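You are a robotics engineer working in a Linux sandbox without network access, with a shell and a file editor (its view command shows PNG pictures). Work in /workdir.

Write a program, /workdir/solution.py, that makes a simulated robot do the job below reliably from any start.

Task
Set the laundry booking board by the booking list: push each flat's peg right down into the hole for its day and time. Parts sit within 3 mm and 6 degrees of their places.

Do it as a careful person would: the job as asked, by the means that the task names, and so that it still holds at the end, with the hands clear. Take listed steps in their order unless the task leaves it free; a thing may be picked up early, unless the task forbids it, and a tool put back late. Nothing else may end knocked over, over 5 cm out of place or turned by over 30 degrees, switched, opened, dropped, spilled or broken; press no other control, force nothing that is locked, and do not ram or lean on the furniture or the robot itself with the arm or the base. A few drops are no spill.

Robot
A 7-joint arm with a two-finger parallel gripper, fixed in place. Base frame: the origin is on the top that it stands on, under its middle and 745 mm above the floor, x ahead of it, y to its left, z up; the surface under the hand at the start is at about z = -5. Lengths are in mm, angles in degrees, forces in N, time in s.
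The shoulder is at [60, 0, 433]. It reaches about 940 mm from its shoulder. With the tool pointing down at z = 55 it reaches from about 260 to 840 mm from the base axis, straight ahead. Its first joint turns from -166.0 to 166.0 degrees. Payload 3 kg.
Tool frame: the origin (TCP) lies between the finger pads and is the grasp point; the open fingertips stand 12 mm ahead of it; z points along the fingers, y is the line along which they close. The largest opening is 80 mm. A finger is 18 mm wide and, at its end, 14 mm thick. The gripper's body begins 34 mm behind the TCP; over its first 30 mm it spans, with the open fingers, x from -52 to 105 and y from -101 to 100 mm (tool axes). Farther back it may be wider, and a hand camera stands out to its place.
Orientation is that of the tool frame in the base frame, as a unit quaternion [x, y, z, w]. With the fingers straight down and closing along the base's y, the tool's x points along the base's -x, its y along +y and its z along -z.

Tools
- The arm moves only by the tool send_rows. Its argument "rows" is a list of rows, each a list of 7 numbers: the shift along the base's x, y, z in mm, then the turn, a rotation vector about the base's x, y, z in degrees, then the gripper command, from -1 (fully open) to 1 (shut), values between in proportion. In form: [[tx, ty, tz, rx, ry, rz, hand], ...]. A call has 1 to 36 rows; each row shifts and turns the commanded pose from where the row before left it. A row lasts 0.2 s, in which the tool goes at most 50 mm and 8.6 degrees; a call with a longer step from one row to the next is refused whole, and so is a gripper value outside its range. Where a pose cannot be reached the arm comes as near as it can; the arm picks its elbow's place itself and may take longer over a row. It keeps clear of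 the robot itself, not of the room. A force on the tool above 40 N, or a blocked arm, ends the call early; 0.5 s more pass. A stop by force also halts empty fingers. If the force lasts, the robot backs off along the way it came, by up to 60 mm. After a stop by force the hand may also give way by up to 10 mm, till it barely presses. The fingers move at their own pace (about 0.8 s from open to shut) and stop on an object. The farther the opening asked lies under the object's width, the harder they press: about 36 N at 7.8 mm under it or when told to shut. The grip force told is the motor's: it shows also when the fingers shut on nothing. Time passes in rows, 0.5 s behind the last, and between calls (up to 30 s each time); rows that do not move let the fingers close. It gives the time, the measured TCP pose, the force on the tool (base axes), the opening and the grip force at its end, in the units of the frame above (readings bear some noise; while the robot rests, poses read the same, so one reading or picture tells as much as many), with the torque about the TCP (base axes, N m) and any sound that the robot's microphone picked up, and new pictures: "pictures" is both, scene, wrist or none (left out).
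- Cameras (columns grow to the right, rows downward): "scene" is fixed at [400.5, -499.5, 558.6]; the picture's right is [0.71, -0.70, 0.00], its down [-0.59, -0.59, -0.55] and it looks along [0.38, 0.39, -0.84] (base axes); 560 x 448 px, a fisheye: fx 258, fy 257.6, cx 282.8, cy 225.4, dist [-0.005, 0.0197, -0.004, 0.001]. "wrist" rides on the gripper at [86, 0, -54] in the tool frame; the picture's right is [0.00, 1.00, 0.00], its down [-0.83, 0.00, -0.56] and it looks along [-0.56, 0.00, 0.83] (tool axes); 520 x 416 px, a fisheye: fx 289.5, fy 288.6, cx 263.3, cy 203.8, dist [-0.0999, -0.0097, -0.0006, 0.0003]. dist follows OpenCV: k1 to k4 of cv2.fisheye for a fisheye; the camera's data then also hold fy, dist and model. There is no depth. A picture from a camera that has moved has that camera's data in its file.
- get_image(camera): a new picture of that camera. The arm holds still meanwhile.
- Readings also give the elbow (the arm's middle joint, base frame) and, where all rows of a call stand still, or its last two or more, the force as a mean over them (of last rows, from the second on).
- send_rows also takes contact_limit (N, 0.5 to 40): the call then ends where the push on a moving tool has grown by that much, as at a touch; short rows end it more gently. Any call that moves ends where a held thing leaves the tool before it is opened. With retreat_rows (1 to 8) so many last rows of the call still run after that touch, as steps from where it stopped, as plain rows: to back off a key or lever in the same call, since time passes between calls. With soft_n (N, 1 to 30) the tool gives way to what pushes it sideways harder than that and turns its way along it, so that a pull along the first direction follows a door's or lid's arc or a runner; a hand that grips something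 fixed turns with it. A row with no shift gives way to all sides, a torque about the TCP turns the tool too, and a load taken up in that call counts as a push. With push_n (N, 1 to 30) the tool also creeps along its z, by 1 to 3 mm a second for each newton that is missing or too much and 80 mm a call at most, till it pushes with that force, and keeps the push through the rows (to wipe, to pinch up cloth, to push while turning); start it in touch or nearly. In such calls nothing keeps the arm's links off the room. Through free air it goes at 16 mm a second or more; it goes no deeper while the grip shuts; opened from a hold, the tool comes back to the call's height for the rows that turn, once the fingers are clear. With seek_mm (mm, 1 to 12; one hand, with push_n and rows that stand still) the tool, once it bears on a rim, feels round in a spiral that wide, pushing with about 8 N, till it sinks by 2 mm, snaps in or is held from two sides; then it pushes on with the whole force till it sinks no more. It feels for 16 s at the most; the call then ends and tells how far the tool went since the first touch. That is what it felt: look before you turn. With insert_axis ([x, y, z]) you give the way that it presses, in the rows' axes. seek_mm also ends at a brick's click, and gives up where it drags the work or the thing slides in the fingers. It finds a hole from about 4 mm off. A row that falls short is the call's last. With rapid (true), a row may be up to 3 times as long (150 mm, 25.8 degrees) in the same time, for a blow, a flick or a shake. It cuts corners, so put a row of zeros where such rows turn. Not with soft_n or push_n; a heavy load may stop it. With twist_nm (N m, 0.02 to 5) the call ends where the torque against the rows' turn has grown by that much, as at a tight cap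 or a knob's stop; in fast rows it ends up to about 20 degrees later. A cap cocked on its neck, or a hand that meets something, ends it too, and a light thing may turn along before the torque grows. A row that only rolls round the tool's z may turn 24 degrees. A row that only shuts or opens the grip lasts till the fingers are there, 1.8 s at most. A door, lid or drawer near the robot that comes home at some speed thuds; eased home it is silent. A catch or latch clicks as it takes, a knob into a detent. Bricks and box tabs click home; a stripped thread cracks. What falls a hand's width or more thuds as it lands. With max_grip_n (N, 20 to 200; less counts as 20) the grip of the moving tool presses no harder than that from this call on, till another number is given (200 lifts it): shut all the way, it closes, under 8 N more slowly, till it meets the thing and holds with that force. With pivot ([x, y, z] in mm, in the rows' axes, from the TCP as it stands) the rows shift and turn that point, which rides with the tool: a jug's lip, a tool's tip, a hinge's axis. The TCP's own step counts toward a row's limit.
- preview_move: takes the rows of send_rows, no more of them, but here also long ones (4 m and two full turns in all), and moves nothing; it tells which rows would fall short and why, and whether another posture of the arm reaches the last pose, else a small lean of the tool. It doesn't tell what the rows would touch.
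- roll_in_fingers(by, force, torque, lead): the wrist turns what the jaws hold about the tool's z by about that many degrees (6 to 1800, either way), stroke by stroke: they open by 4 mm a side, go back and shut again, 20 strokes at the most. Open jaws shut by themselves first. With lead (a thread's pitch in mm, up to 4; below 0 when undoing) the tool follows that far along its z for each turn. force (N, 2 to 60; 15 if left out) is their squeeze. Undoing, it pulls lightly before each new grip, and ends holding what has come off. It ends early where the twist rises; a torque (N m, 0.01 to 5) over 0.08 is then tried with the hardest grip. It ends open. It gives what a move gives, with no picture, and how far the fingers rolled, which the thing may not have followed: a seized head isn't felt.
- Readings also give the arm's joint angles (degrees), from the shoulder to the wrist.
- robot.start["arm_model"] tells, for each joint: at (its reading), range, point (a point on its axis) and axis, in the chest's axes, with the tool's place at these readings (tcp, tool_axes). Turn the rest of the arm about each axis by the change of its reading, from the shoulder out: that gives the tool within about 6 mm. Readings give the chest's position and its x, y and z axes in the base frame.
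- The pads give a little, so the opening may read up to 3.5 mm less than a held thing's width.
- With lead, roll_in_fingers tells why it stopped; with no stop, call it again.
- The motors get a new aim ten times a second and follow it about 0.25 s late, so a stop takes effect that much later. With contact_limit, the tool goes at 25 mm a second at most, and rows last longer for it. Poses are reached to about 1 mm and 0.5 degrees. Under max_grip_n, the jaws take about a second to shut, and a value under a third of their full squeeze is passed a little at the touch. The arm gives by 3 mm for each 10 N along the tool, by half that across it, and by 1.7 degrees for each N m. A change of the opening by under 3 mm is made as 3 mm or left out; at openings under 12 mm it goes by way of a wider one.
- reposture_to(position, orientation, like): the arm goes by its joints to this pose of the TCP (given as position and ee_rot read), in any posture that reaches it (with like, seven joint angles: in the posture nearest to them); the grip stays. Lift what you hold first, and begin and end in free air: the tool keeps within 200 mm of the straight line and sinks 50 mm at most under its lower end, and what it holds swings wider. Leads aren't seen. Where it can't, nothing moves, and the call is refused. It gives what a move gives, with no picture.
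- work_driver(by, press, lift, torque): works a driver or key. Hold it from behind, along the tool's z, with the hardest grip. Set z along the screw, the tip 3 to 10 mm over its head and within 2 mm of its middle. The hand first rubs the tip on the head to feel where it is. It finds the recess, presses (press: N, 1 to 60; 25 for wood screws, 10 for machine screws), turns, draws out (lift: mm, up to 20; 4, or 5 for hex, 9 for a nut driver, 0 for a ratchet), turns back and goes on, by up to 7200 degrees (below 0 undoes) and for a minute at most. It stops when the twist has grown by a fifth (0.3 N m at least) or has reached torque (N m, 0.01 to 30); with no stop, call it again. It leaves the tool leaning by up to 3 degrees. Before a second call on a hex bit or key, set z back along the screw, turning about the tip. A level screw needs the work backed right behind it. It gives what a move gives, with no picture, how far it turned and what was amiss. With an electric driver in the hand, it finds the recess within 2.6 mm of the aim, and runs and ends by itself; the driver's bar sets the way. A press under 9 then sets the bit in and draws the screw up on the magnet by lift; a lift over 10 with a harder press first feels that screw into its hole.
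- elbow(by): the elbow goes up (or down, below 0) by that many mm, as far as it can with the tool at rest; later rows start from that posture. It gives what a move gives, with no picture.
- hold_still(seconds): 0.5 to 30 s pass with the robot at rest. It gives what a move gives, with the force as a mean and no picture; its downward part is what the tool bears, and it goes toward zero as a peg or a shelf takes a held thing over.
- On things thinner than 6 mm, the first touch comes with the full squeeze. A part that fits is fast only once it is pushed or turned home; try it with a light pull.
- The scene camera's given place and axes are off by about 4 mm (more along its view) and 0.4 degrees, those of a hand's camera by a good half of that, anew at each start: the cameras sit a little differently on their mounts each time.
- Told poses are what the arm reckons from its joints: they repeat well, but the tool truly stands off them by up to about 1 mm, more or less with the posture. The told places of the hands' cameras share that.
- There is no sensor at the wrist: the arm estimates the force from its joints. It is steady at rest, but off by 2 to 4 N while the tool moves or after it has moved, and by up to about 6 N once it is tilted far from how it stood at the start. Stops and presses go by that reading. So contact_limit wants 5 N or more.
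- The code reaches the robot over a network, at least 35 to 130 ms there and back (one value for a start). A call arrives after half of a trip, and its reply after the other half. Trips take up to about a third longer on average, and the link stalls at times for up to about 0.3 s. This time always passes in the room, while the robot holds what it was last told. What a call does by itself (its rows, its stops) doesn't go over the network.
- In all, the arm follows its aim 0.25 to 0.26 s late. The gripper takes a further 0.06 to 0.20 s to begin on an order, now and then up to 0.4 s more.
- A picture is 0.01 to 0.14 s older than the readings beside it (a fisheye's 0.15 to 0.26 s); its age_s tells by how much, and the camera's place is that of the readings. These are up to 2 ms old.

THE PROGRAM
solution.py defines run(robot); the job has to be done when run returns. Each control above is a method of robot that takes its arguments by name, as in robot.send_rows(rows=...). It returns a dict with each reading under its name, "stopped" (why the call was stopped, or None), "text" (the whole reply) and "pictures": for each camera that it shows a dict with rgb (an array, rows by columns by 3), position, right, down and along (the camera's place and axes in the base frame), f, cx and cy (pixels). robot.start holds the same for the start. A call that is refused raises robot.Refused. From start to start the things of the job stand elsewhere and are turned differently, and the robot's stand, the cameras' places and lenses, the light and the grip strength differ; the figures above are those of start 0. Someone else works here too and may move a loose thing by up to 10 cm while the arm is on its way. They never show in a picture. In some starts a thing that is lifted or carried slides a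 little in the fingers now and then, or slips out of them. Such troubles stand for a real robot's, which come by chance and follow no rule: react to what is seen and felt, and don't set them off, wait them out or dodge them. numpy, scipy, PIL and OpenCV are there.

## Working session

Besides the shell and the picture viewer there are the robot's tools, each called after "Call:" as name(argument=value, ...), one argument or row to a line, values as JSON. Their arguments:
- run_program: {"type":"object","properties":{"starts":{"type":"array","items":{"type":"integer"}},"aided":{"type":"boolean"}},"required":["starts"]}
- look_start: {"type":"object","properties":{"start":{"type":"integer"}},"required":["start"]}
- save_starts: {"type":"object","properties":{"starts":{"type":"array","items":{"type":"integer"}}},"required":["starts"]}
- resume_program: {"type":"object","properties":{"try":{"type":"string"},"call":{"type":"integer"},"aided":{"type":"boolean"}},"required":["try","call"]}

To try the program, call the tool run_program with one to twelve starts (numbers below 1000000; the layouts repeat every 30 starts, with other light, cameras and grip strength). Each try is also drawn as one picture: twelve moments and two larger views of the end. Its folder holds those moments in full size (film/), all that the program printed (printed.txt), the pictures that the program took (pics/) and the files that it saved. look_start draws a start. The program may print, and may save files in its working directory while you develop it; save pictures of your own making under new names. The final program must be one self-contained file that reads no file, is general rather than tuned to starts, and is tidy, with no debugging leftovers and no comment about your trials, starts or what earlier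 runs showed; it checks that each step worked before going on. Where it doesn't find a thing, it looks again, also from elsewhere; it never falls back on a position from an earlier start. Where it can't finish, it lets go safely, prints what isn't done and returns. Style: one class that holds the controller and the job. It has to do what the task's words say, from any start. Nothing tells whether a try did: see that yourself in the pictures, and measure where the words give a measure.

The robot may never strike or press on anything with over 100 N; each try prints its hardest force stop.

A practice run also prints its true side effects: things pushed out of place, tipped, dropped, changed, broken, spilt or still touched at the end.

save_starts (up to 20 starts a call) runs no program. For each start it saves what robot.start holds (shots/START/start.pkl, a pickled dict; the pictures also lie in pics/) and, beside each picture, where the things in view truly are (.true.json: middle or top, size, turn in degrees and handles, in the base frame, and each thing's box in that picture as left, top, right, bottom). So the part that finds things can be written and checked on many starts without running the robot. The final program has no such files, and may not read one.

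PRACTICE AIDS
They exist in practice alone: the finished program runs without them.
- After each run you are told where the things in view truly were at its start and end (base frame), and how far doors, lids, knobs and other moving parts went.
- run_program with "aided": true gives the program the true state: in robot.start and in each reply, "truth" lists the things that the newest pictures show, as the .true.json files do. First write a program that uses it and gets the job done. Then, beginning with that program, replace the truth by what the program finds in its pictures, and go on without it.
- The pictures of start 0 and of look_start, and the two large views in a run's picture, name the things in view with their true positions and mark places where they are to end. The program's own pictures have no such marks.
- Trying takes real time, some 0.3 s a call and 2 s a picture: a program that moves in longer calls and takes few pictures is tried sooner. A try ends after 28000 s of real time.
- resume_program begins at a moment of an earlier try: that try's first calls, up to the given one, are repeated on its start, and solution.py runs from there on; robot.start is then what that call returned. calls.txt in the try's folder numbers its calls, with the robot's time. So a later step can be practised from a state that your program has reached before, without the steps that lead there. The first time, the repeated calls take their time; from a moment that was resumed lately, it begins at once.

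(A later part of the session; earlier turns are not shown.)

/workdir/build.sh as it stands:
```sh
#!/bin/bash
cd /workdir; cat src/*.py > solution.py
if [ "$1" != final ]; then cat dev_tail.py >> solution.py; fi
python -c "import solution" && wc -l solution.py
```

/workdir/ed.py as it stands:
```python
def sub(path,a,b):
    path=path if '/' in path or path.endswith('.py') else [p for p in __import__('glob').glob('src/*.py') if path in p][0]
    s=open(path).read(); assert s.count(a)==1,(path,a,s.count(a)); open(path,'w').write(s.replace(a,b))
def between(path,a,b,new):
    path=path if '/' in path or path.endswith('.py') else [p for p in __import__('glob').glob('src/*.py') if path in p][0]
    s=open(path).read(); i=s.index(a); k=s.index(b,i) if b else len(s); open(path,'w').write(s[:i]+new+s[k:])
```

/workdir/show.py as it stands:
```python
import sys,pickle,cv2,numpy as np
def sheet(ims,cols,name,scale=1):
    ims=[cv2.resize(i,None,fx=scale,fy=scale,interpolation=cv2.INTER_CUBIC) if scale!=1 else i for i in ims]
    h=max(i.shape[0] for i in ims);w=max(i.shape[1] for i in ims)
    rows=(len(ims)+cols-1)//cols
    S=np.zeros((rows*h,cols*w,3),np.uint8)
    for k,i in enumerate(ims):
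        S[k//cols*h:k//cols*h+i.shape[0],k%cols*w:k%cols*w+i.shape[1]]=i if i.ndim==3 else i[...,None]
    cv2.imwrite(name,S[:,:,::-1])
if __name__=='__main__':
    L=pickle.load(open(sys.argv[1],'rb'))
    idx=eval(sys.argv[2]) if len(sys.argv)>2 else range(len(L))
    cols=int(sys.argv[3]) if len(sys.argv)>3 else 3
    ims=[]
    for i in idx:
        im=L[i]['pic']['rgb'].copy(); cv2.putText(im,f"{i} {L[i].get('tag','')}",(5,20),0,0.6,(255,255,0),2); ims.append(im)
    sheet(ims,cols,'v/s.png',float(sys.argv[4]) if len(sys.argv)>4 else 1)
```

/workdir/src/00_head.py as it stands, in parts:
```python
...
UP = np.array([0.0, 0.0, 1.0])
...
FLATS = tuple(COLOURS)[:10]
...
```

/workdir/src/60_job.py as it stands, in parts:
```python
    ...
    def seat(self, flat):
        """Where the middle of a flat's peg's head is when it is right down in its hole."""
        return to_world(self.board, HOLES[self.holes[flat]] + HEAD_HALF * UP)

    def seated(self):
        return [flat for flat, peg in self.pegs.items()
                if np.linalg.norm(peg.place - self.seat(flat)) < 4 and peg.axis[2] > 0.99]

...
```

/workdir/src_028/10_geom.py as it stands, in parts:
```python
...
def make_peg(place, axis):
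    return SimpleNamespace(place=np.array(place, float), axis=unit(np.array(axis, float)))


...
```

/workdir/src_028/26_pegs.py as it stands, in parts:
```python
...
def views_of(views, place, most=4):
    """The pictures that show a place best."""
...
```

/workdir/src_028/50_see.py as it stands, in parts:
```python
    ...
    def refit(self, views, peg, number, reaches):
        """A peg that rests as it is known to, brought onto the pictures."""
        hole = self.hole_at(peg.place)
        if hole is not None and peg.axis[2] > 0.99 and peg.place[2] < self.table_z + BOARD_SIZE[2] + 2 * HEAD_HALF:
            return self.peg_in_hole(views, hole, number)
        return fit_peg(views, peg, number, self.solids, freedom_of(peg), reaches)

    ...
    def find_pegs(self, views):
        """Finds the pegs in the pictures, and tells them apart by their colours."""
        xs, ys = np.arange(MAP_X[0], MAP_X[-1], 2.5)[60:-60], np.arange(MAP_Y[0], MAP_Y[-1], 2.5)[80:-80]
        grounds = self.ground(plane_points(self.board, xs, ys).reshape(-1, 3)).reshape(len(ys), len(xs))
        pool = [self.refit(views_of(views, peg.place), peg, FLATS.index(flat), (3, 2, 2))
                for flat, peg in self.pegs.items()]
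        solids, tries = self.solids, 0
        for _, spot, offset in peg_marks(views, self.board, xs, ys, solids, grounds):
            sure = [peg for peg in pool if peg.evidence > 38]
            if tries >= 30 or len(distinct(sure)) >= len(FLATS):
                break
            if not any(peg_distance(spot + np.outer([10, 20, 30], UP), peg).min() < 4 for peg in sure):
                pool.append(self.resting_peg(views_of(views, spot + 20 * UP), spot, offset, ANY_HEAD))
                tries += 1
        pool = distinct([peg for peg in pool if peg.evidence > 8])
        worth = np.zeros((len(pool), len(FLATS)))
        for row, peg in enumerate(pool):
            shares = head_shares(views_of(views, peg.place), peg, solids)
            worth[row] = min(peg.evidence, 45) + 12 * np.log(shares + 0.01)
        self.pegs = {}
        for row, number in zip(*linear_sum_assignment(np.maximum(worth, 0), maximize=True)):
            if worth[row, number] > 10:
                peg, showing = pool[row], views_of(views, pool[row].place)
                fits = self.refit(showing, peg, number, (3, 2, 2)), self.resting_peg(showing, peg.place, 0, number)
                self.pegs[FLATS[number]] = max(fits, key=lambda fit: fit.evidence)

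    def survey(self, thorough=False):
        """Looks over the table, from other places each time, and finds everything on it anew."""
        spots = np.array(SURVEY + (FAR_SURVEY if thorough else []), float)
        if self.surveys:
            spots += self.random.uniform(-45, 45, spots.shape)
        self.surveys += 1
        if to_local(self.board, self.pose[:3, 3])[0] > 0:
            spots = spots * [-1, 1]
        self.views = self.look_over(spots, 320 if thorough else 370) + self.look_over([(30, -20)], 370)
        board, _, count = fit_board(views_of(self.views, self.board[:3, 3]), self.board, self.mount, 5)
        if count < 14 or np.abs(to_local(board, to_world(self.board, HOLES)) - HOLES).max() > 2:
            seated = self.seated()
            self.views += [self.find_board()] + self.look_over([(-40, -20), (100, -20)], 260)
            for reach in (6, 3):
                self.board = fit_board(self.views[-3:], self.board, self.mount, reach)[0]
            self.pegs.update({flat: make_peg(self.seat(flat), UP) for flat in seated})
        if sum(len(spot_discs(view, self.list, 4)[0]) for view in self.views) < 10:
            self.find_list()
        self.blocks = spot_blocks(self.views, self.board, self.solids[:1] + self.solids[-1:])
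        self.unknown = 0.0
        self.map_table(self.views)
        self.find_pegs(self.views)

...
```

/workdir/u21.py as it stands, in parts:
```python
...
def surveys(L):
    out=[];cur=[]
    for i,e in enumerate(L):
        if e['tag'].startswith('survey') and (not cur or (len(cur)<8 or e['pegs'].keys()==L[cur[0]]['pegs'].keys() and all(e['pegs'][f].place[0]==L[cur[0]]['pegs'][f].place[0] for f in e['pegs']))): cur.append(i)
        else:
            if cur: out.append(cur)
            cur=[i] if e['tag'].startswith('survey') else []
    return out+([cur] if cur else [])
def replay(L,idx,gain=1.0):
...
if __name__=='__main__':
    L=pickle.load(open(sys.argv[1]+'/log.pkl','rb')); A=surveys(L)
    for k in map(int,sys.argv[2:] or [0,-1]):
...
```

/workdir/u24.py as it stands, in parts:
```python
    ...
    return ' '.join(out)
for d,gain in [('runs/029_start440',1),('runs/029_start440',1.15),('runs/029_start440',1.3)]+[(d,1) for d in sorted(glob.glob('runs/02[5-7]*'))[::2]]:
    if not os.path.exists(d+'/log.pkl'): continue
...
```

View /workdir/v/s.png

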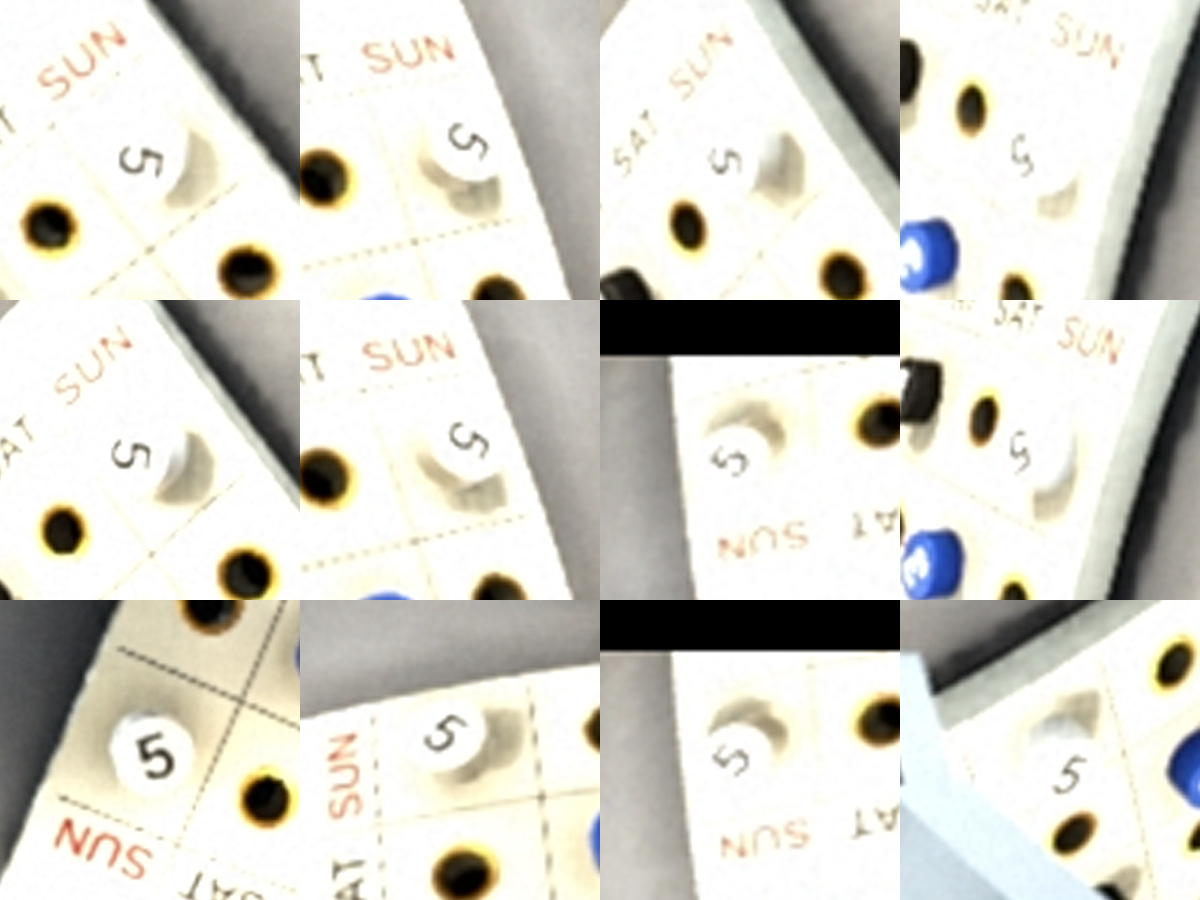

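```bash
cd /workdir && cat > e4.py <<'E'
from ed import *
sub('50_see','''        pool = [self.refit(views_of(views, peg.place), peg, FLATS.index(flat), (3, 2, 2))
                for flat, peg in self.pegs.items()]
''','''        expected = [self.pegs.get(flat) or make_peg(self.seat(flat), UP) for flat in FLATS]
        pool = [self.refit(views_of(views, peg.place), peg, number, (3, 2, 2)) for number, peg in enumerate(expected)]
''')
sub('50_see','''        self.surveys += 1
''','''        self.surveys, self.views = self.surveys + 1, []
''')
E
python e4.py; ./build.sh; cat > u26.py <<'E'
import glob,sys,os,pickle
from u21 import *
D=[d for d in sorted(glob.glob('runs/02[5-7]*')) if os.path.exists(d+'/log.pkl')][int(sys.argv[1])::2]
for d in D:
    L=pickle.load(open(d+'/log.pkl','rb')); A=surveys(L)
    for k in (0,len(A)-1):
        j=replay(L,A[k])
        if k==0:
            old=L[A[0][-1]+1]['pegs']
            diff=[f"{f}:{np.round(j.pegs[f].place-old[f].place).tolist()}a{j.pegs[f].axis@old[f].axis:.1f}" for f in old if f in j.pegs and (np.linalg.norm(j.pegs[f].place-old[f].place)>3 or j.pegs[f].axis@old[f].axis<0.95)]
        else: diff=[f for f in FLATS if f not in j.seated()]
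        print(d[5:],k,len(j.blocks),'missing',[f for f in FLATS if f not in j.pegs],diff,'min e',round(min(p.evidence for p in j.pegs.values())),flush=True)
    del L
E
export OMP_NUM_THREADS=1 OPENBLAS_NUM_THREADS=1; (python u26.py 0 > /tmp/a0.txt 2>&1 &  python u26.py 1 > /tmp/a1.txt 2>&1; wait); cat /tmp/a0.txt /tmp/a1.txt
```

```text
1853 solution.py
025_start120 0 2 missing [] [] min e 58
025_start120 1 2 missing [] [] min e 51
025_start125 0 2 missing [] [] min e 41
025_start125 5 2 missing [] [] min e 25
025_start127 0 2 missing [] [] min e 43
025_start127 3 2 missing [] [] min e 54
025_start129 0 2 missing [] [] min e 57
025_start129 1 2 missing [] [] min e 59
025_start133 0 2 missing [] [] min e 55
025_start133 2 2 missing [] [] min e 45
026_start135 0 2 missing [] [] min e 41
026_start135 1 2 missing [] [] min e 27
026_start139 0 2 missing [] [] min e 53
026_start139 2 2 missing [] [] min e 39
026_start143 0 2 missing [] [] min e 60
026_start143 1 2 missing [] [] min e 44
026_start148 0 2 missing [] [] min e 44
026_start148 1 2 missing [] ['black'] min e 44
026_start156 0 2 missing [] [] min e 34
026_start156 1 2 missing [] ['brown'] min e 33
027_start186 0 2 missing [] [] min e 31
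027_start186 6 2 missing [] [] min e 39
027_start216 0 2 missing [] [] min e 14
027_start216 4 2 missing [] [] min e 49
025_start122 0 2 missing [] [] min e 37
025_start122 1 2 missing [] [] min e 26
Traceback (most recent call last):
  File "/workdir/u26.py", line 7, in <module>
    j=replay(L,A[k])
               ~^^^
IndexError: list index out of range
```

```bash
cd /workdir && sed -i 's/for k in (0,len(A)-1):/for k in (0,len(A)-1) if A else ():/' u26.py; export OMP_NUM_THREADS=1 OPENBLAS_NUM_THREADS=1; (python u26.py 1 > /tmp/a1.txt 2>&1 & (python u21.py runs/027_start216 0; MOD=old028 python u21.py runs/027_start216 0; python u21.py runs/029_start440 -2 -1; GAIN=1.15 python u21.py runs/029_start440 0 7 -1; GAIN=1.3 python u21.py runs/029_start440 0  -1) > /tmp/a0.txt 2>&1; wait); cat /tmp/a0.txt /tmp/a1.txt
```

```text
0 6 8 24s blocks [[205, 488], [636, 53]] missing []
   red[614,-17,34]a1.0e62 yellow[336,553,7]a0.0e81 blue[575,108,26]a1.0e65 green[660,30,34]a1.0e63 white[99,440,26]a1.0e61 orange[181,419,34]a1.0e69 black[705,77,34]a1.0e66 pink[165,553,26]a1.0e60 purple[227,465,34]a1.0e71 brown[488,-48,4]a-1.0e14
0 6 8 22s blocks [[205, 488], [636, 53]] missing []
   red[614,-17,34]a1.0e62 yellow[336,553,7]a0.0e81 blue[575,108,26]a1.0e65 green[660,30,34]a1.0e63 white[99,440,26]a1.0e61 orange[181,419,34]a1.0e69 black[705,77,34]a1.0e66 pink[165,553,26]a1.0e60 purple[227,465,34]a1.0e71 brown[488,-48,4]a-1.0e15
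-2 403 15 42s blocks [[495, -508], [574, 132]] missing ['white']
   red*e72 yellow*e69 blue*e76 green*e74 orange*e66 black*e67 pink*e42 purple*e72 brown*e72
-1 418 15 43s blocks [[495, -508], [574, 132]] missing ['white']
   red*e82 yellow*e72 blue*e80 green*e81 orange*e65 black*e75 pink*e50 purple*e83 brown*e76
0 6 8 28s blocks [[495, -507], [490, 99]] missing []
   red[432,-543,35]a1.0e59 yellow[666,69,5]a-1.0e56 blue[667,-470,5]a-1.0e56 green[497,-539,35]a1.0e56 white[306,146,5]a-1.0e40 orange[382,63,27]a1.0e17 black[562,-536,35]a1.0e64 pink[503,205,8]a0.0e69 purple[490,67,35]a1.0e52 brown[460,-477,35]a1.0e49
7 102 15 40s blocks [[495, -507], [489, 99]] missing []
   red*e78 yellow[602,171,8]a0.0e51 blue[728,-491,5]a-1.0e46 green*e66 white[374,184,8]a0.0e66 orange[382,62,27]a1.0e25 black*e72 pink[432,122,57]a1.0e26 purple[490,67,35]a1.0e53 brown*e57
-1 418 15 45s blocks [[495, -508], [574, 132]] missing ['white']
   red*e81 yellow*e57 blue*e73 green*e78 orange*e62 black*e74 pink*e46 purple*e78 brown*e71
0 6 8 29s blocks [[495, -507], [490, 99]] missing []
   red[432,-543,35]a1.0e54 yellow[666,69,5]a-1.0e49 blue[667,-470,5]a-1.0e55 green[497,-539,35]a1.0e50 white[306,146,5]a-1.0e36 orange[382,63,27]a1.0e13 black[562,-536,35]a1.0e64 pink[503,205,8]a0.0e64 purple[490,67,35]a1.0e45 brown[460,-477,35]a1.0e45
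-1 418 15 44s blocks [[495, -508], [574, 133]] missing ['white']
   red*e78 yellow*e39 blue*e65 green*e73 orange*e56 black*e74 pink*e38 purple*e72 brown*e61
025_start122 0 2 missing [] [] min e 37
025_start122 1 2 missing [] [] min e 26
025_start128 0 2 missing [] [] min e 54
025_start128 3 2 missing [] [] min e 45
025_start132 0 2 missing [] [] min e 50
025_start132 1 2 missing [] [] min e 52
026_start134 0 2 missing [] [] min e 54
026_start134 1 2 missing [] [] min e 45
026_start137 0 2 missing [] [] min e 29
026_start137 5 2 missing [] [] min e 20
026_start140 0 2 missing [] [] min e 48
026_start140 3 2 missing [] [] min e 32
026_start144 0 2 missing [] [] min e 50
026_start144 2 2 missing [] [] min e 32
026_start149 0 2 missing [] [] min e 46
026_start149 1 2 missing [] [] min e 57
027_start178 0 2 missing [] [] min e 44
027_start178 2 2 missing [] [] min e 31
027_start208 0 2 missing [] [] min e 39
027_start208 2 2 missing [] [] min e 35
```

```bash
cd /workdir && cat > e5.py <<'E'
from ed import *
between('50_see','''        expected = [self.pegs.get''','''        solids, tries =''','''        booked = [(flat, make_peg(self.seat(flat), UP)) for flat in FLATS if flat not in self.seated()]
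        pool = [self.refit(views_of(views, peg.place), peg, FLATS.index(flat), (3, 2, 2))
                for flat, peg in list(self.pegs.items()) + booked]
''')
E
python e5.py; ./build.sh; python u21.py runs/029_start440 -2 -1
```

```text
1854 solution.py
-2 403 15 40s blocks [[495, -508], [574, 132]] missing []
   red*e72 yellow*e69 blue*e76 green*e74 white*e23 orange*e66 black*e67 pink*e42 purple*e72 brown*e72
-1 418 15 39s blocks [[495, -508], [574, 132]] missing []
   red*e82 yellow*e72 blue*e80 green*e81 white*e30 orange*e65 black*e75 pink*e50 purple*e83 brown*e76
```

Call:
save_starts(
  starts=[1000,1001,1002,1003,1004,1005,1006,1007,1008,1009,1010,1011,1012,1013,1014,1015,1016,1017,1018,1019],
)

```text
shots/1000: start.pkl, pics/000_scene.true.json, pics/000_wrist.true.json
shots/1001: start.pkl, pics/000_scene.true.json, pics/000_wrist.true.json
shots/1002: start.pkl, pics/000_scene.true.json, pics/000_wrist.true.json
shots/1003: start.pkl, pics/000_scene.true.json, pics/000_wrist.true.json
shots/1004: start.pkl, pics/000_scene.true.json, pics/000_wrist.true.json
shots/1005: start.pkl, pics/000_scene.true.json, pics/000_wrist.true.json
shots/1006: start.pkl, pics/000_scene.true.json, pics/000_wrist.true.json
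shots/1007: start.pkl, pics/000_scene.true.json, pics/000_wrist.true.json
shots/1008: start.pkl, pics/000_scene.true.json, pics/000_wrist.true.json
shots/1009: start.pkl, pics/000_scene.true.json, pics/000_wrist.true.json
shots/1010: start.pkl, pics/000_scene.true.json, pics/000_wrist.true.json
shots/1011: start.pkl, pics/000_scene.true.json, pics/000_wrist.true.json
shots/1012: start.pkl, pics/000_scene.true.json, pics/000_wrist.true.json
shots/1013: start.pkl, pics/000_scene.true.json, pics/000_wrist.true.json
shots/1014: start.pkl, pics/000_scene.true.json, pics/000_wrist.true.json
shots/1015: start.pkl, pics/000_scene.true.json, pics/000_wrist.true.json
shots/1016: start.pkl, pics/000_scene.true.json, pics/000_wrist.true.json
shots/1017: start.pkl, pics/000_scene.true.json, pics/000_wrist.true.json
shots/1018: start.pkl, pics/000_scene.true.json, pics/000_wrist.true.json
shots/1019: start.pkl, pics/000_scene.true.json, pics/000_wrist.true.json
```

Call:
save_starts(
  starts=[1020,1021,1022,1023,1024,1025,1026,1027,1028,1029,1030,1031,1032,1033,1034,1035,1036,1037,1038,1039],
)

```text
shots/1020: start.pkl, pics/000_scene.true.json, pics/000_wrist.true.json
shots/1021: start.pkl, pics/000_scene.true.json, pics/000_wrist.true.json
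shots/1022: start.pkl, pics/000_scene.true.json, pics/000_wrist.true.json
shots/1023: start.pkl, pics/000_scene.true.json, pics/000_wrist.true.json
shots/1024: start.pkl, pics/000_scene.true.json, pics/000_wrist.true.json
shots/1025: start.pkl, pics/000_scene.true.json, pics/000_wrist.true.json
shots/1026: start.pkl, pics/000_scene.true.json, pics/000_wrist.true.json
shots/1027: start.pkl, pics/000_scene.true.json, pics/000_wrist.true.json
shots/1028: start.pkl, pics/000_scene.true.json, pics/000_wrist.true.json
shots/1029: start.pkl, pics/000_scene.true.json, pics/000_wrist.true.json
shots/1030: start.pkl, pics/000_scene.true.json, pics/000_wrist.true.json
shots/1031: start.pkl, pics/000_scene.true.json, pics/000_wrist.true.json
shots/1032: start.pkl, pics/000_scene.true.json, pics/000_wrist.true.json
shots/1033: start.pkl, pics/000_scene.true.json, pics/000_wrist.true.json
shots/1034: start.pkl, pics/000_scene.true.json, pics/000_wrist.true.json
shots/1035: start.pkl, pics/000_scene.true.json, pics/000_wrist.true.json
shots/1036: start.pkl, pics/000_scene.true.json, pics/000_wrist.true.json
shots/1037: start.pkl, pics/000_scene.true.json, pics/000_wrist.true.json
shots/1038: start.pkl, pics/000_scene.true.json, pics/000_wrist.true.json
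shots/1039: start.pkl, pics/000_scene.true.json, pics/000_wrist.true.json
```

Call:
save_starts(
  starts=[1040,1041,1042,1043,1044,1045,1046,1047,1048,1049,1050,1051,1052,1053,1054,1055,1056,1057,1058,1059],
)

```text
shots/1040: start.pkl, pics/000_scene.true.json, pics/000_wrist.true.json
shots/1041: start.pkl, pics/000_scene.true.json, pics/000_wrist.true.json
shots/1042: start.pkl, pics/000_scene.true.json, pics/000_wrist.true.json
shots/1043: start.pkl, pics/000_scene.true.json, pics/000_wrist.true.json
shots/1044: start.pkl, pics/000_scene.true.json, pics/000_wrist.true.json
shots/1045: start.pkl, pics/000_scene.true.json, pics/000_wrist.true.json
shots/1046: start.pkl, pics/000_scene.true.json, pics/000_wrist.true.json
shots/1047: start.pkl, pics/000_scene.true.json, pics/000_wrist.true.json
shots/1048: start.pkl, pics/000_scene.true.json, pics/000_wrist.true.json
shots/1049: start.pkl, pics/000_scene.true.json, pics/000_wrist.true.json
shots/1050: start.pkl, pics/000_scene.true.json, pics/000_wrist.true.json
shots/1051: start.pkl, pics/000_scene.true.json, pics/000_wrist.true.json
shots/1052: start.pkl, pics/000_scene.true.json, pics/000_wrist.true.json
shots/1053: start.pkl, pics/000_scene.true.json, pics/000_wrist.true.json
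shots/1054: start.pkl, pics/000_scene.true.json, pics/000_wrist.true.json
shots/1055: start.pkl, pics/000_scene.true.json, pics/000_wrist.true.json
shots/1056: start.pkl, pics/000_scene.true.json, pics/000_wrist.true.json
shots/1057: start.pkl, pics/000_scene.true.json, pics/000_wrist.true.json
shots/1058: start.pkl, pics/000_scene.true.json, pics/000_wrist.true.json
shots/1059: start.pkl, pics/000_scene.true.json, pics/000_wrist.true.json
```

Call:
save_starts(
  starts=[1060,1061,1062,1063,1064,1065,1066,1067,1068,1069,1070,1071,1072,1073,1074,1075,1076,1077,1078,1079],
)

```text
shots/1060: start.pkl, pics/000_scene.true.json, pics/000_wrist.true.json
shots/1061: start.pkl, pics/000_scene.true.json, pics/000_wrist.true.json
shots/1062: start.pkl, pics/000_scene.true.json, pics/000_wrist.true.json
shots/1063: start.pkl, pics/000_scene.true.json, pics/000_wrist.true.json
shots/1064: start.pkl, pics/000_scene.true.json, pics/000_wrist.true.json
shots/1065: start.pkl, pics/000_scene.true.json, pics/000_wrist.true.json
shots/1066: start.pkl, pics/000_scene.true.json, pics/000_wrist.true.json
shots/1067: start.pkl, pics/000_scene.true.json, pics/000_wrist.true.json
shots/1068: start.pkl, pics/000_scene.true.json, pics/000_wrist.true.json
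shots/1069: start.pkl, pics/000_scene.true.json, pics/000_wrist.true.json
shots/1070: start.pkl, pics/000_scene.true.json, pics/000_wrist.true.json
shots/1071: start.pkl, pics/000_scene.true.json, pics/000_wrist.true.json
shots/1072: start.pkl, pics/000_scene.true.json, pics/000_wrist.true.json
shots/1073: start.pkl, pics/000_scene.true.json, pics/000_wrist.true.json
shots/1074: start.pkl, pics/000_scene.true.json, pics/000_wrist.true.json
shots/1075: start.pkl, pics/000_scene.true.json, pics/000_wrist.true.json
shots/1076: start.pkl, pics/000_scene.true.json, pics/000_wrist.true.json
shots/1077: start.pkl, pics/000_scene.true.json, pics/000_wrist.true.json
shots/1078: start.pkl, pics/000_scene.true.json, pics/000_wrist.true.json
shots/1079: start.pkl, pics/000_scene.true.json, pics/000_wrist.true.json
```

Call:
save_starts(
  starts=[1080,1081,1082,1083,1084,1085,1086,1087,1088,1089,1090,1091,1092,1093,1094,1095,1096,1097,1098,1099],
)

```text
shots/1080: start.pkl, pics/000_scene.true.json, pics/000_wrist.true.json
shots/1081: start.pkl, pics/000_scene.true.json, pics/000_wrist.true.json
shots/1082: start.pkl, pics/000_scene.true.json, pics/000_wrist.true.json
shots/1083: start.pkl, pics/000_scene.true.json, pics/000_wrist.true.json
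shots/1084: start.pkl, pics/000_scene.true.json, pics/000_wrist.true.json
shots/1085: start.pkl, pics/000_scene.true.json, pics/000_wrist.true.json
shots/1086: start.pkl, pics/000_scene.true.json, pics/000_wrist.true.json
shots/1087: start.pkl, pics/000_scene.true.json, pics/000_wrist.true.json
shots/1088: start.pkl, pics/000_scene.true.json, pics/000_wrist.true.json
shots/1089: start.pkl, pics/000_scene.true.json, pics/000_wrist.true.json
shots/1090: start.pkl, pics/000_scene.true.json, pics/000_wrist.true.json
shots/1091: start.pkl, pics/000_scene.true.json, pics/000_wrist.true.json
shots/1092: start.pkl, pics/000_scene.true.json, pics/000_wrist.true.json
shots/1093: start.pkl, pics/000_scene.true.json, pics/000_wrist.true.json
shots/1094: start.pkl, pics/000_scene.true.json, pics/000_wrist.true.json
shots/1095: start.pkl, pics/000_scene.true.json, pics/000_wrist.true.json
shots/1096: start.pkl, pics/000_scene.true.json, pics/000_wrist.true.json
shots/1097: start.pkl, pics/000_scene.true.json, pics/000_wrist.true.json
shots/1098: start.pkl, pics/000_scene.true.json, pics/000_wrist.true.json
shots/1099: start.pkl, pics/000_scene.true.json, pics/000_wrist.true.json
```

Call:
save_starts(
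  starts=[1100,1101,1102,1103,1104,1105,1106,1107,1108,1109,1110,1111,1112,1113,1114,1115,1116,1117,1118,1119],
)

```text
shots/1100: start.pkl, pics/000_scene.true.json, pics/000_wrist.true.json
shots/1101: start.pkl, pics/000_scene.true.json, pics/000_wrist.true.json
shots/1102: start.pkl, pics/000_scene.true.json, pics/000_wrist.true.json
shots/1103: start.pkl, pics/000_scene.true.json, pics/000_wrist.true.json
shots/1104: start.pkl, pics/000_scene.true.json, pics/000_wrist.true.json
shots/1105: start.pkl, pics/000_scene.true.json, pics/000_wrist.true.json
shots/1106: start.pkl, pics/000_scene.true.json, pics/000_wrist.true.json
shots/1107: start.pkl, pics/000_scene.true.json, pics/000_wrist.true.json
shots/1108: start.pkl, pics/000_scene.true.json, pics/000_wrist.true.json
shots/1109: start.pkl, pics/000_scene.true.json, pics/000_wrist.true.json
shots/1110: start.pkl, pics/000_scene.true.json, pics/000_wrist.true.json
shots/1111: start.pkl, pics/000_scene.true.json, pics/000_wrist.true.json
shots/1112: start.pkl, pics/000_scene.true.json, pics/000_wrist.true.json
shots/1113: start.pkl, pics/000_scene.true.json, pics/000_wrist.true.json
shots/1114: start.pkl, pics/000_scene.true.json, pics/000_wrist.true.json
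shots/1115: start.pkl, pics/000_scene.true.json, pics/000_wrist.true.json
shots/1116: start.pkl, pics/000_scene.true.json, pics/000_wrist.true.json
shots/1117: start.pkl, pics/000_scene.true.json, pics/000_wrist.true.json
shots/1118: start.pkl, pics/000_scene.true.json, pics/000_wrist.true.json
shots/1119: start.pkl, pics/000_scene.true.json, pics/000_wrist.true.json
```

```bash
cd /workdir && cat > u27.py <<'E'
import cv2,numpy as np,glob,json
from solution import *
from show import sheet
R=[]
def stat(s,path):
    im=cv2.imread(path)[...,::-1].astype(np.float32); a=im[40:260,110:410]
    g=a.mean(2); med=np.median(a.reshape(-1,3),0)
    noise=np.median(np.abs(g-cv2.blur(g,(3,3))))
    full=im.mean(2)[250:380,40:480]; gx=np.hypot(cv2.Sobel(full,5,1,0),cv2.Sobel(full,5,0,1)); b=cv2.GaussianBlur(full,(0,0),1.5); gb=np.hypot(cv2.Sobel(b,5,1,0),cv2.Sobel(b,5,0,1))
    return dict(s=s,path=path,med=med.mean(),clip=(a.max(2)>=250).mean(),p95=np.percentile(g,95),warm=np.log(med[0]/med[2]),green=np.log(med[1]**2/med[0]/med[2]),noise=noise/med.mean(),sharp=np.percentile(gx,99)/np.percentile(gb,99))
for s in range(1000,1120): R.append(stat(s,f'shots/{s}/pics/000_wrist.png'))
for k in ('med','clip','p95','warm','green','noise','sharp'):
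    o=sorted(R,key=lambda r:r[k]); print(k,[(r['s'],round(float(r[k]),3)) for r in o[:4]],round(float(o[60][k]),3),[(r['s'],round(float(r[k]),3)) for r in o[-4:]])
for s,p in ((440,'runs/029_start440'),(33,glob.glob('runs/*_start33')[-1]),(505,'runs/028_start505')):
    P=sorted(glob.glob(p+'/pics/*_wrist.png'))[0]; print({k:(round(float(v),3) if k!='path' else v) for k,v in stat(s,P).items()})
E
python u27.py
```

```text
med [(1095, 71.0), (1009, 74.333), (1039, 75.667), (1007, 85.0)] 143.333 [(1049, 207.667), (1083, 207.667), (1047, 219.667), (1075, 221.0)]
clip [(1006, 0.0), (1009, 0.0), (1013, 0.0), (1014, 0.0)] 0.0 [(1017, 0.375), (1024, 0.381), (1075, 0.381), (1010, 0.443)]
p95 [(1108, 106.0), (1084, 119.667), (1091, 142.0), (1095, 150.333)] 215.0 [(1028, 252.667), (1083, 253.0), (1075, 254.667), (1047, 255.0)]
warm [(1038, -0.123), (1036, -0.045), (1112, -0.042), (1043, -0.035)] 0.15 [(1032, 0.359), (1066, 0.36), (1105, 0.4), (1057, 0.428)]
green [(1103, -0.128), (1028, -0.127), (1033, -0.124), (1107, -0.124)] 0.002 [(1020, 0.103), (1105, 0.107), (1078, 0.121), (1032, 0.125)]
noise [(1018, 0.003), (1047, 0.004), (1049, 0.004), (1083, 0.004)] 0.007 [(1071, 0.013), (1021, 0.014), (1007, 0.016), (1009, 0.017)]
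sharp [(1070, 1.382), (1117, 1.388), (1087, 1.452), (1112, 1.476)] 1.744 [(1066, 2.096), (1029, 2.156), (1096, 2.198), (1012, 2.352)]
{'s': 440.0, 'path': 'runs/029_start440/pics/000_wrist.png', 'med': 248.333, 'clip': 0.544, 'p95': 255.0, 'warm': 0.053, 'green': 0.045, 'noise': 0.003, 'sharp': 1.657}
{'s': 33.0, 'path': 'runs/013_start33/pics/000_wrist.png', 'med': 128.667, 'clip': 0.0, 'p95': 170.0, 'warm': 0.467, 'green': 0.062, 'noise': 0.005, 'sharp': 1.647}
{'s': 505.0, 'path': 'runs/028_start505/pics/000_wrist.png', 'med': 204.333, 'clip': 0.457, 'p95': 253.333, 'warm': 0.281, 'green': 0.015, 'noise': 0.006, 'sharp': 1.838}
```

```bash
cd /workdir && python - <<'E'
import cv2
from show import sheet
ims=[]
for s in (1095,1009,1039,1047,1075,1083,1010,1057,1028,1070,1117,1038):
    im=cv2.imread(f'shots/{s}/pics/000_wrist.png')[...,::-1].copy(); cv2.putText(im,str(s),(5,25),0,0.9,(255,255,0),2); ims.append(im)
sheet(ims,4,'v/s.png',0.6)
E
```

```text
(no output)
```

View /workdir/v/s.png

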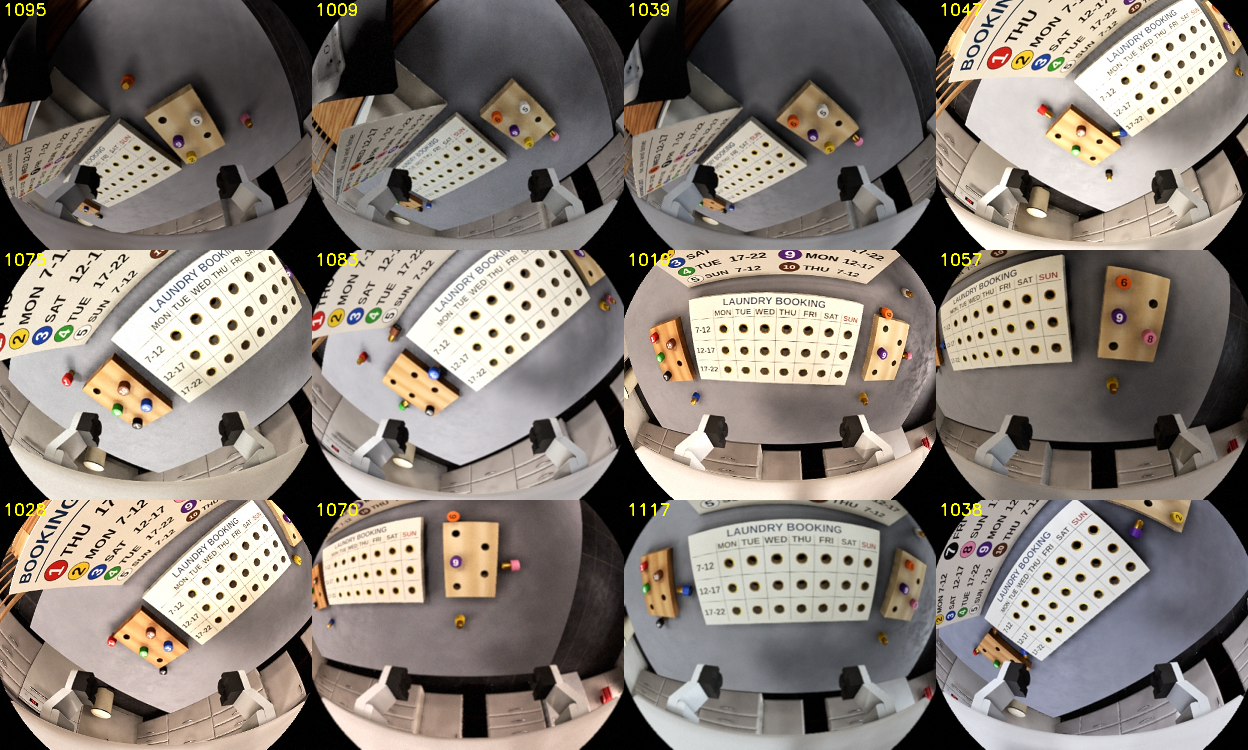

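Call:
run_program(
  starts=[440,1095,1009,1047,1117,1010],
)

```text
start 440: the program ran to its end; ended at 970 s after 606 calls; force stops 0; side effects: none; picture: runs/036_start440/film.png
truly, at the start (base frame, mm): booking board middle [476.0, -209.0, 11.0], turned 87.0 degrees; red booking peg middle [433.0, -542.0, 24.0], turned 94.0 degrees; yellow booking peg middle [665.0, 70.0, 16.0], turned -20.0 degrees; blue booking peg middle [668.0, -469.0, 16.0], turned 165.0 degrees; green booking peg middle [498.0, -538.0, 24.0], turned 94.0 degrees; white booking peg middle [306.0, 147.0, 16.0], turned 109.0 degrees; orange booking peg middle [383.0, 63.0, 16.0], turned 173.0 degrees; black booking peg middle [563.0, -533.0, 24.0], turned 94.0 degrees; pink booking peg middle [504.0, 195.0, 8.0], turned -172.0 degrees; purple booking peg middle [490.0, 68.0, 24.0], turned 90.0 degrees; brown booking peg middle [461.0, -476.0, 24.0], turned 94.0 degrees; booking list middle [228.0, -203.0, 128.0], turned 90.0 degrees; beige peg block middle [490.0, 100.0, 10.0], turned 90.0 degrees; brown peg block middle [496.0, -506.0, 10.0], turned 94.0 degrees
truly, at the end (base frame, mm): booking board middle [475.0, -209.0, 11.0], turned 88.0 degrees; red booking peg middle [552.0, -182.0, 26.0], turned 135.0 degrees; yellow booking peg middle [439.0, -315.0, 26.0], turned -115.0 degrees; blue booking peg middle [503.0, -88.0, 26.0], turned -161.0 degrees; green booking peg middle [548.0, -274.0, 26.0], turned 131.0 degrees; white booking peg middle [451.0, -40.0, 26.0], turned -49.0 degrees; orange booking peg middle [497.0, -226.0, 26.0], turned 92.0 degrees; black booking peg middle [447.0, -132.0, 26.0], turned 108.0 degrees; pink booking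 peg middle [559.0, -44.0, 26.0], turned 36.0 degrees; purple booking peg middle [493.0, -318.0, 26.0], turned 48.0 degrees; brown booking peg middle [445.0, -178.0, 26.0], turned 114.0 degrees; booking list middle [228.0, -203.0, 128.0], turned 90.0 degrees
The board is set by the list.
maxrss 363 cpu 245.444965672 pictures 129 failures {'yellow': 1, 'pink': 3} surveys 4 events {'repo:the held thing left the tool; ': 1}

start 1095: the program ran to its end; ended at 877 s after 532 calls; force stops 0; side effects: none; picture: runs/036_start1095/film.png
truly, at the start (base frame, mm): booking board middle [467.0, 279.0, 11.0], turned 135.0 degrees; red booking peg middle [684.0, -12.0, 24.0], turned 128.0 degrees; yellow booking peg middle [352.0, 513.0, 24.0], turned 125.0 degrees; blue booking peg middle [722.0, 99.0, 24.0], turned 128.0 degrees; green booking peg middle [736.0, 28.0, 24.0], turned 128.0 degrees; white booking peg middle [235.0, 509.0, 24.0], turned 125.0 degrees; orange booking peg middle [160.0, 367.0, 16.0], turned 102.0 degrees; black booking peg middle [853.0, 118.0, 8.0], turned -55.0 degrees; pink booking peg middle [255.0, 657.0, 16.0], turned 59.0 degrees; purple booking peg middle [299.0, 476.0, 24.0], turned 125.0 degrees; brown booking peg middle [593.0, 61.0, 16.0], turned -22.0 degrees; beige peg block middle [280.0, 502.0, 10.0], turned 125.0 degrees; booking list middle [324.0, 98.0, 128.0], turned 134.0 degrees
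truly, at the end (base frame, mm): booking board middle [467.0, 279.0, 11.0], turned 135.0 degrees; red booking peg middle [501.0, 355.0, 26.0], turned 170.0 degrees; yellow booking peg middle [520.0, 180.0, 26.0], turned 110.0 degrees; blue booking peg middle [398.0, 382.0, 26.0], turned 171.0 degrees; green booking peg middle [565.0, 289.0, 26.0], turned 160.0 degrees; white booking peg middle [327.0, 376.0, 26.0], turned 98.0 degrees; orange booking peg middle [494.0, 283.0, 26.0], turned 58.0 degrees; black booking peg middle [909.0, 144.0, 8.0], turned 122.0 degrees; pink booking peg middle [404.0, 453.0, 26.0], turned -158.0 degrees; purple booking peg middle [559.0, 218.0, 26.0], turned 75.0 degrees; brown booking peg middle [423.0, 279.0, 26.0], turned 11.0 degrees; booking list middle [324.0, 98.0, 128.0], turned 134.0 degrees
Not done: these pegs are not in their holes: black
maxrss 397 cpu 297.953219139 pictures 119 failures {'black': 1} surveys 5 events {}

start 1009: the program ran to its end; ended at 1115 s after 705 calls; force stops 0; side effects: none; picture: runs/036_start1009/film.png
truly, at the start (base frame, mm): booking board middle [461.0, 266.0, 11.0], turned 133.0 degrees; red booking peg middle [678.0, -27.0, 24.0], turned 129.0 degrees; yellow booking peg middle [327.0, 534.0, 24.0], turned 141.0 degrees; blue booking peg middle [731.0, 178.0, 16.0], turned -171.0 degrees; green booking peg middle [728.0, 14.0, 24.0], turned 129.0 degrees; white booking peg middle [216.0, 499.0, 24.0], turned 141.0 degrees; orange booking peg middle [245.0, 434.0, 24.0], turned 141.0 degrees; black booking peg middle [825.0, 100.0, 8.0], turned -44.0 degrees; pink booking peg middle [324.0, 626.0, 8.0], turned 139.0 degrees; purple booking peg middle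 [286.0, 484.0, 24.0], turned 141.0 degrees; brown booking peg middle [662.0, 42.0, 24.0], turned 129.0 degrees; beige peg block middle [261.0, 504.0, 10.0], turned 141.0 degrees; booking list middle [308.0, 96.0, 128.0], turned 135.0 degrees
truly, at the end (base frame, mm): booking board middle [461.0, 266.0, 11.0], turned 133.0 degrees; red booking peg middle [497.0, 340.0, 26.0], turned 177.0 degrees; yellow booking peg middle [512.0, 165.0, 26.0], turned 91.0 degrees; blue booking peg middle [394.0, 370.0, 26.0], turned -138.0 degrees; green booking peg middle [560.0, 273.0, 26.0], turned 177.0 degrees; white booking peg middle [324.0, 367.0, 26.0], turned 106.0 degrees; orange booking peg middle [489.0, 269.0, 26.0], turned 110.0 degrees; black booking peg middle [386.0, 300.0, 26.0], turned 77.0 degrees; pink booking peg middle [401.0, 441.0, 26.0], turned 13.0 degrees; purple booking peg middle [552.0, 202.0, 26.0], turned 98.0 degrees; brown booking peg middle [417.0, 266.0, 26.0], turned 167.0 degrees; booking list middle [308.0, 96.0, 128.0], turned 135.0 degrees
The board is set by the list.
maxrss 378 cpu 361.451424557 pictures 153 failures {'pink': 4} surveys 6 events {'repo:the held thing left the tool; ': 2, 'send:stopped in row 4: the held thi': 2}

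start 1047: the program ran to its end; ended at 651 s after 433 calls; force stops 0; side effects: none; picture: runs/036_start1047/film.png
truly, at the start (base frame, mm): booking board middle [471.0, 188.0, 11.0], turned 133.0 degrees; red booking peg middle [616.0, -113.0, 8.0], turned 136.0 degrees; yellow booking peg middle [437.0, 504.0, 16.0], turned 39.0 degrees; blue booking peg middle [685.0, 87.0, 8.0], turned 11.0 degrees; green booking peg middle [729.0, -35.0, 24.0], turned 138.0 degrees; white booking peg middle [230.0, 417.0, 24.0], turned 135.0 degrees; orange booking peg middle [252.0, 349.0, 24.0], turned 135.0 degrees; black booking peg middle [871.0, 69.0, 16.0], turned -57.0 degrees; pink booking peg middle [310.0, 534.0, 16.0], turned 19.0 degrees; purple booking peg middle [298.0, 395.0, 24.0], turned 135.0 degrees; brown booking peg middle [659.0, -17.0, 24.0], turned 138.0 degrees; booking list middle [308.0, 25.0, 128.0], turned 135.0 degrees; brown peg block middle [705.0, -14.0, 10.0], turned 138.0 degrees
truly, at the end (base frame, mm): booking board middle [471.0, 188.0, 11.0], turned 133.0 degrees; red booking peg middle [506.0, 261.0, 26.0], turned 53.0 degrees; yellow booking peg middle [522.0, 87.0, 26.0], turned 59.0 degrees; blue booking peg middle [404.0, 292.0, 26.0], turned 67.0 degrees; green booking peg middle [569.0, 195.0, 26.0], turned 175.0 degrees; white booking peg middle [333.0, 289.0, 26.0], turned 100.0 degrees; orange booking peg middle [497.0, 191.0, 26.0], turned 95.0 degrees; black booking peg middle [395.0, 221.0, 26.0], turned 95.0 degrees; pink booking peg middle [411.0, 363.0, 26.0], turned -3.0 degrees; purple booking peg middle [561.0, 124.0, 26.0], turned 115.0 degrees; brown booking peg middle [427.0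, 188.0, 26.0], turned 166.0 degrees; booking list middle [308.0, 25.0, 128.0], turned 135.0 degrees; brown peg block middle [705.0, -14.0, 10.0], turned 138.0 degrees; beige peg block middle [276.0, 417.0, 10.0], turned 135.0 degrees
The board is set by the list.
maxrss 343 cpu 169.664849648 pictures 97 failures {} surveys 2 events {}

start 1117: the program ran to its end; ended at 776 s after 519 calls; force stops 0; side effects: none; picture: runs/036_start1117/film.png
truly, at the start (base frame, mm): booking board middle [478.0, -96.0, 11.0], turned 92.0 degrees; red booking peg middle [410.0, -460.0, 24.0], turned 84.0 degrees; yellow booking peg middle [654.0, 192.0, 16.0], turned -173.0 degrees; blue booking peg middle [508.0, -341.0, 8.0], turned 170.0 degrees; green booking peg middle [474.0, -467.0, 24.0], turned 84.0 degrees; white booking peg middle [306.0, 261.0, 16.0], turned -67.0 degrees; orange booking peg middle [417.0, 198.0, 24.0], turned 85.0 degrees; black booking peg middle [593.0, -457.0, 16.0], turned -150.0 degrees; pink booking peg middle [520.0, 253.0, 24.0], turned 85.0 degrees; purple booking peg middle [482.0, 192.0, 24.0], turned 85.0 degrees; brown booking peg middle [449.0, -400.0, 24.0], turned 84.0 degrees; booking list middle [236.0, -68.0, 128.0], turned 89.0 degrees; beige peg block middle [485.0, 224.0, 10.0], turned 85.0 degrees; brown peg block middle [478.0, -435.0, 10.0], turned 84.0 degrees
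truly, at the end (base frame, mm): booking board middle [478.0, -96.0, 11.0], turned 92.0 degrees; red booking peg middle [554.0, -63.0, 26.0], turned 129.0 degrees; yellow booking peg middle [451.0, -206.0, 26.0], turned 179.0 degrees; blue booking peg middle [496.0, 27.0, 26.0], turned -60.0 degrees; green booking peg middle [557.0, -155.0, 26.0], turned 84.0 degrees; white booking peg middle [440.0, 70.0, 26.0], turned -124.0 degrees; orange booking peg middle [501.0, -112.0, 26.0], turned 29.0 degrees; black booking peg middle [444.0, -21.0, 26.0], turned 72.0 degrees; pink booking peg middle [548.0, 75.0, 26.0], turned 57.0 degrees; purple booking peg middle [505.0, -204.0, 26.0], turned 56.0 degrees; brown booking peg middle [445.0, -67.0, 26.0], turned 113.0 degrees; booking list middle [236.0, -68.0, 128.0], turned 89.0 degrees
The board is set by the list.
maxrss 350 cpu 226.371053772 pictures 110 failures {'black': 1} surveys 3 events {'send:stopped in row 1: the held thi': 1}

start 1010: the program ran to its end; ended at 715 s after 466 calls; force stops 0; side effects: none; picture: runs/036_start1010/film.png
truly, at the start (base frame, mm): booking board middle [476.0, -209.0, 11.0], turned 87.0 degrees; red booking peg middle [433.0, -542.0, 24.0], turned 94.0 degrees; yellow booking peg middle [665.0, 70.0, 16.0], turned -20.0 degrees; blue booking peg middle [668.0, -469.0, 16.0], turned 165.0 degrees; green booking peg middle [498.0, -538.0, 24.0], turned 94.0 degrees; white booking peg middle [306.0, 147.0, 16.0], turned 109.0 degrees; orange booking peg middle [383.0, 63.0, 16.0], turned 173.0 degrees; black booking peg middle [563.0, -533.0, 24.0], turned 94.0 degrees; pink booking peg middle [504.0, 195.0, 8.0], turned -172.0 degrees; purple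 booking peg middle [490.0, 68.0, 24.0], turned 90.0 degrees; brown booking peg middle [461.0, -476.0, 24.0], turned 94.0 degrees; booking list middle [228.0, -203.0, 128.0], turned 90.0 degrees; beige peg block middle [490.0, 100.0, 10.0], turned 90.0 degrees; brown peg block middle [496.0, -506.0, 10.0], turned 94.0 degrees
truly, at the end (base frame, mm): booking board middle [476.0, -209.0, 11.0], turned 87.0 degrees; red booking peg middle [554.0, -182.0, 26.0], turned 134.0 degrees; yellow booking peg middle [440.0, -315.0, 26.0], turned -81.0 degrees; blue booking peg middle [504.0, -89.0, 26.0], turned -166.0 degrees; green booking peg middle [549.0, -275.0, 26.0], turned 131.0 degrees; white booking peg middle [452.0, -40.0, 26.0], turned -37.0 degrees; orange booking peg middle [497.0, -227.0, 26.0], turned 93.0 degrees; black booking peg middle [448.0, -132.0, 26.0], turned 109.0 degrees; pink booking peg middle [560.0, -45.0, 26.0], turned -11.0 degrees; purple booking peg middle [494.0, -318.0, 26.0], turned 48.0 degrees; brown booking peg middle [446.0, -178.0, 26.0], turned 114.0 degrees; booking list middle [228.0, -203.0, 128.0], turned 90.0 degrees
The board is set by the list.
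maxrss 342 cpu 147.926831013 pictures 98 failures {} surveys 2 events {}
```

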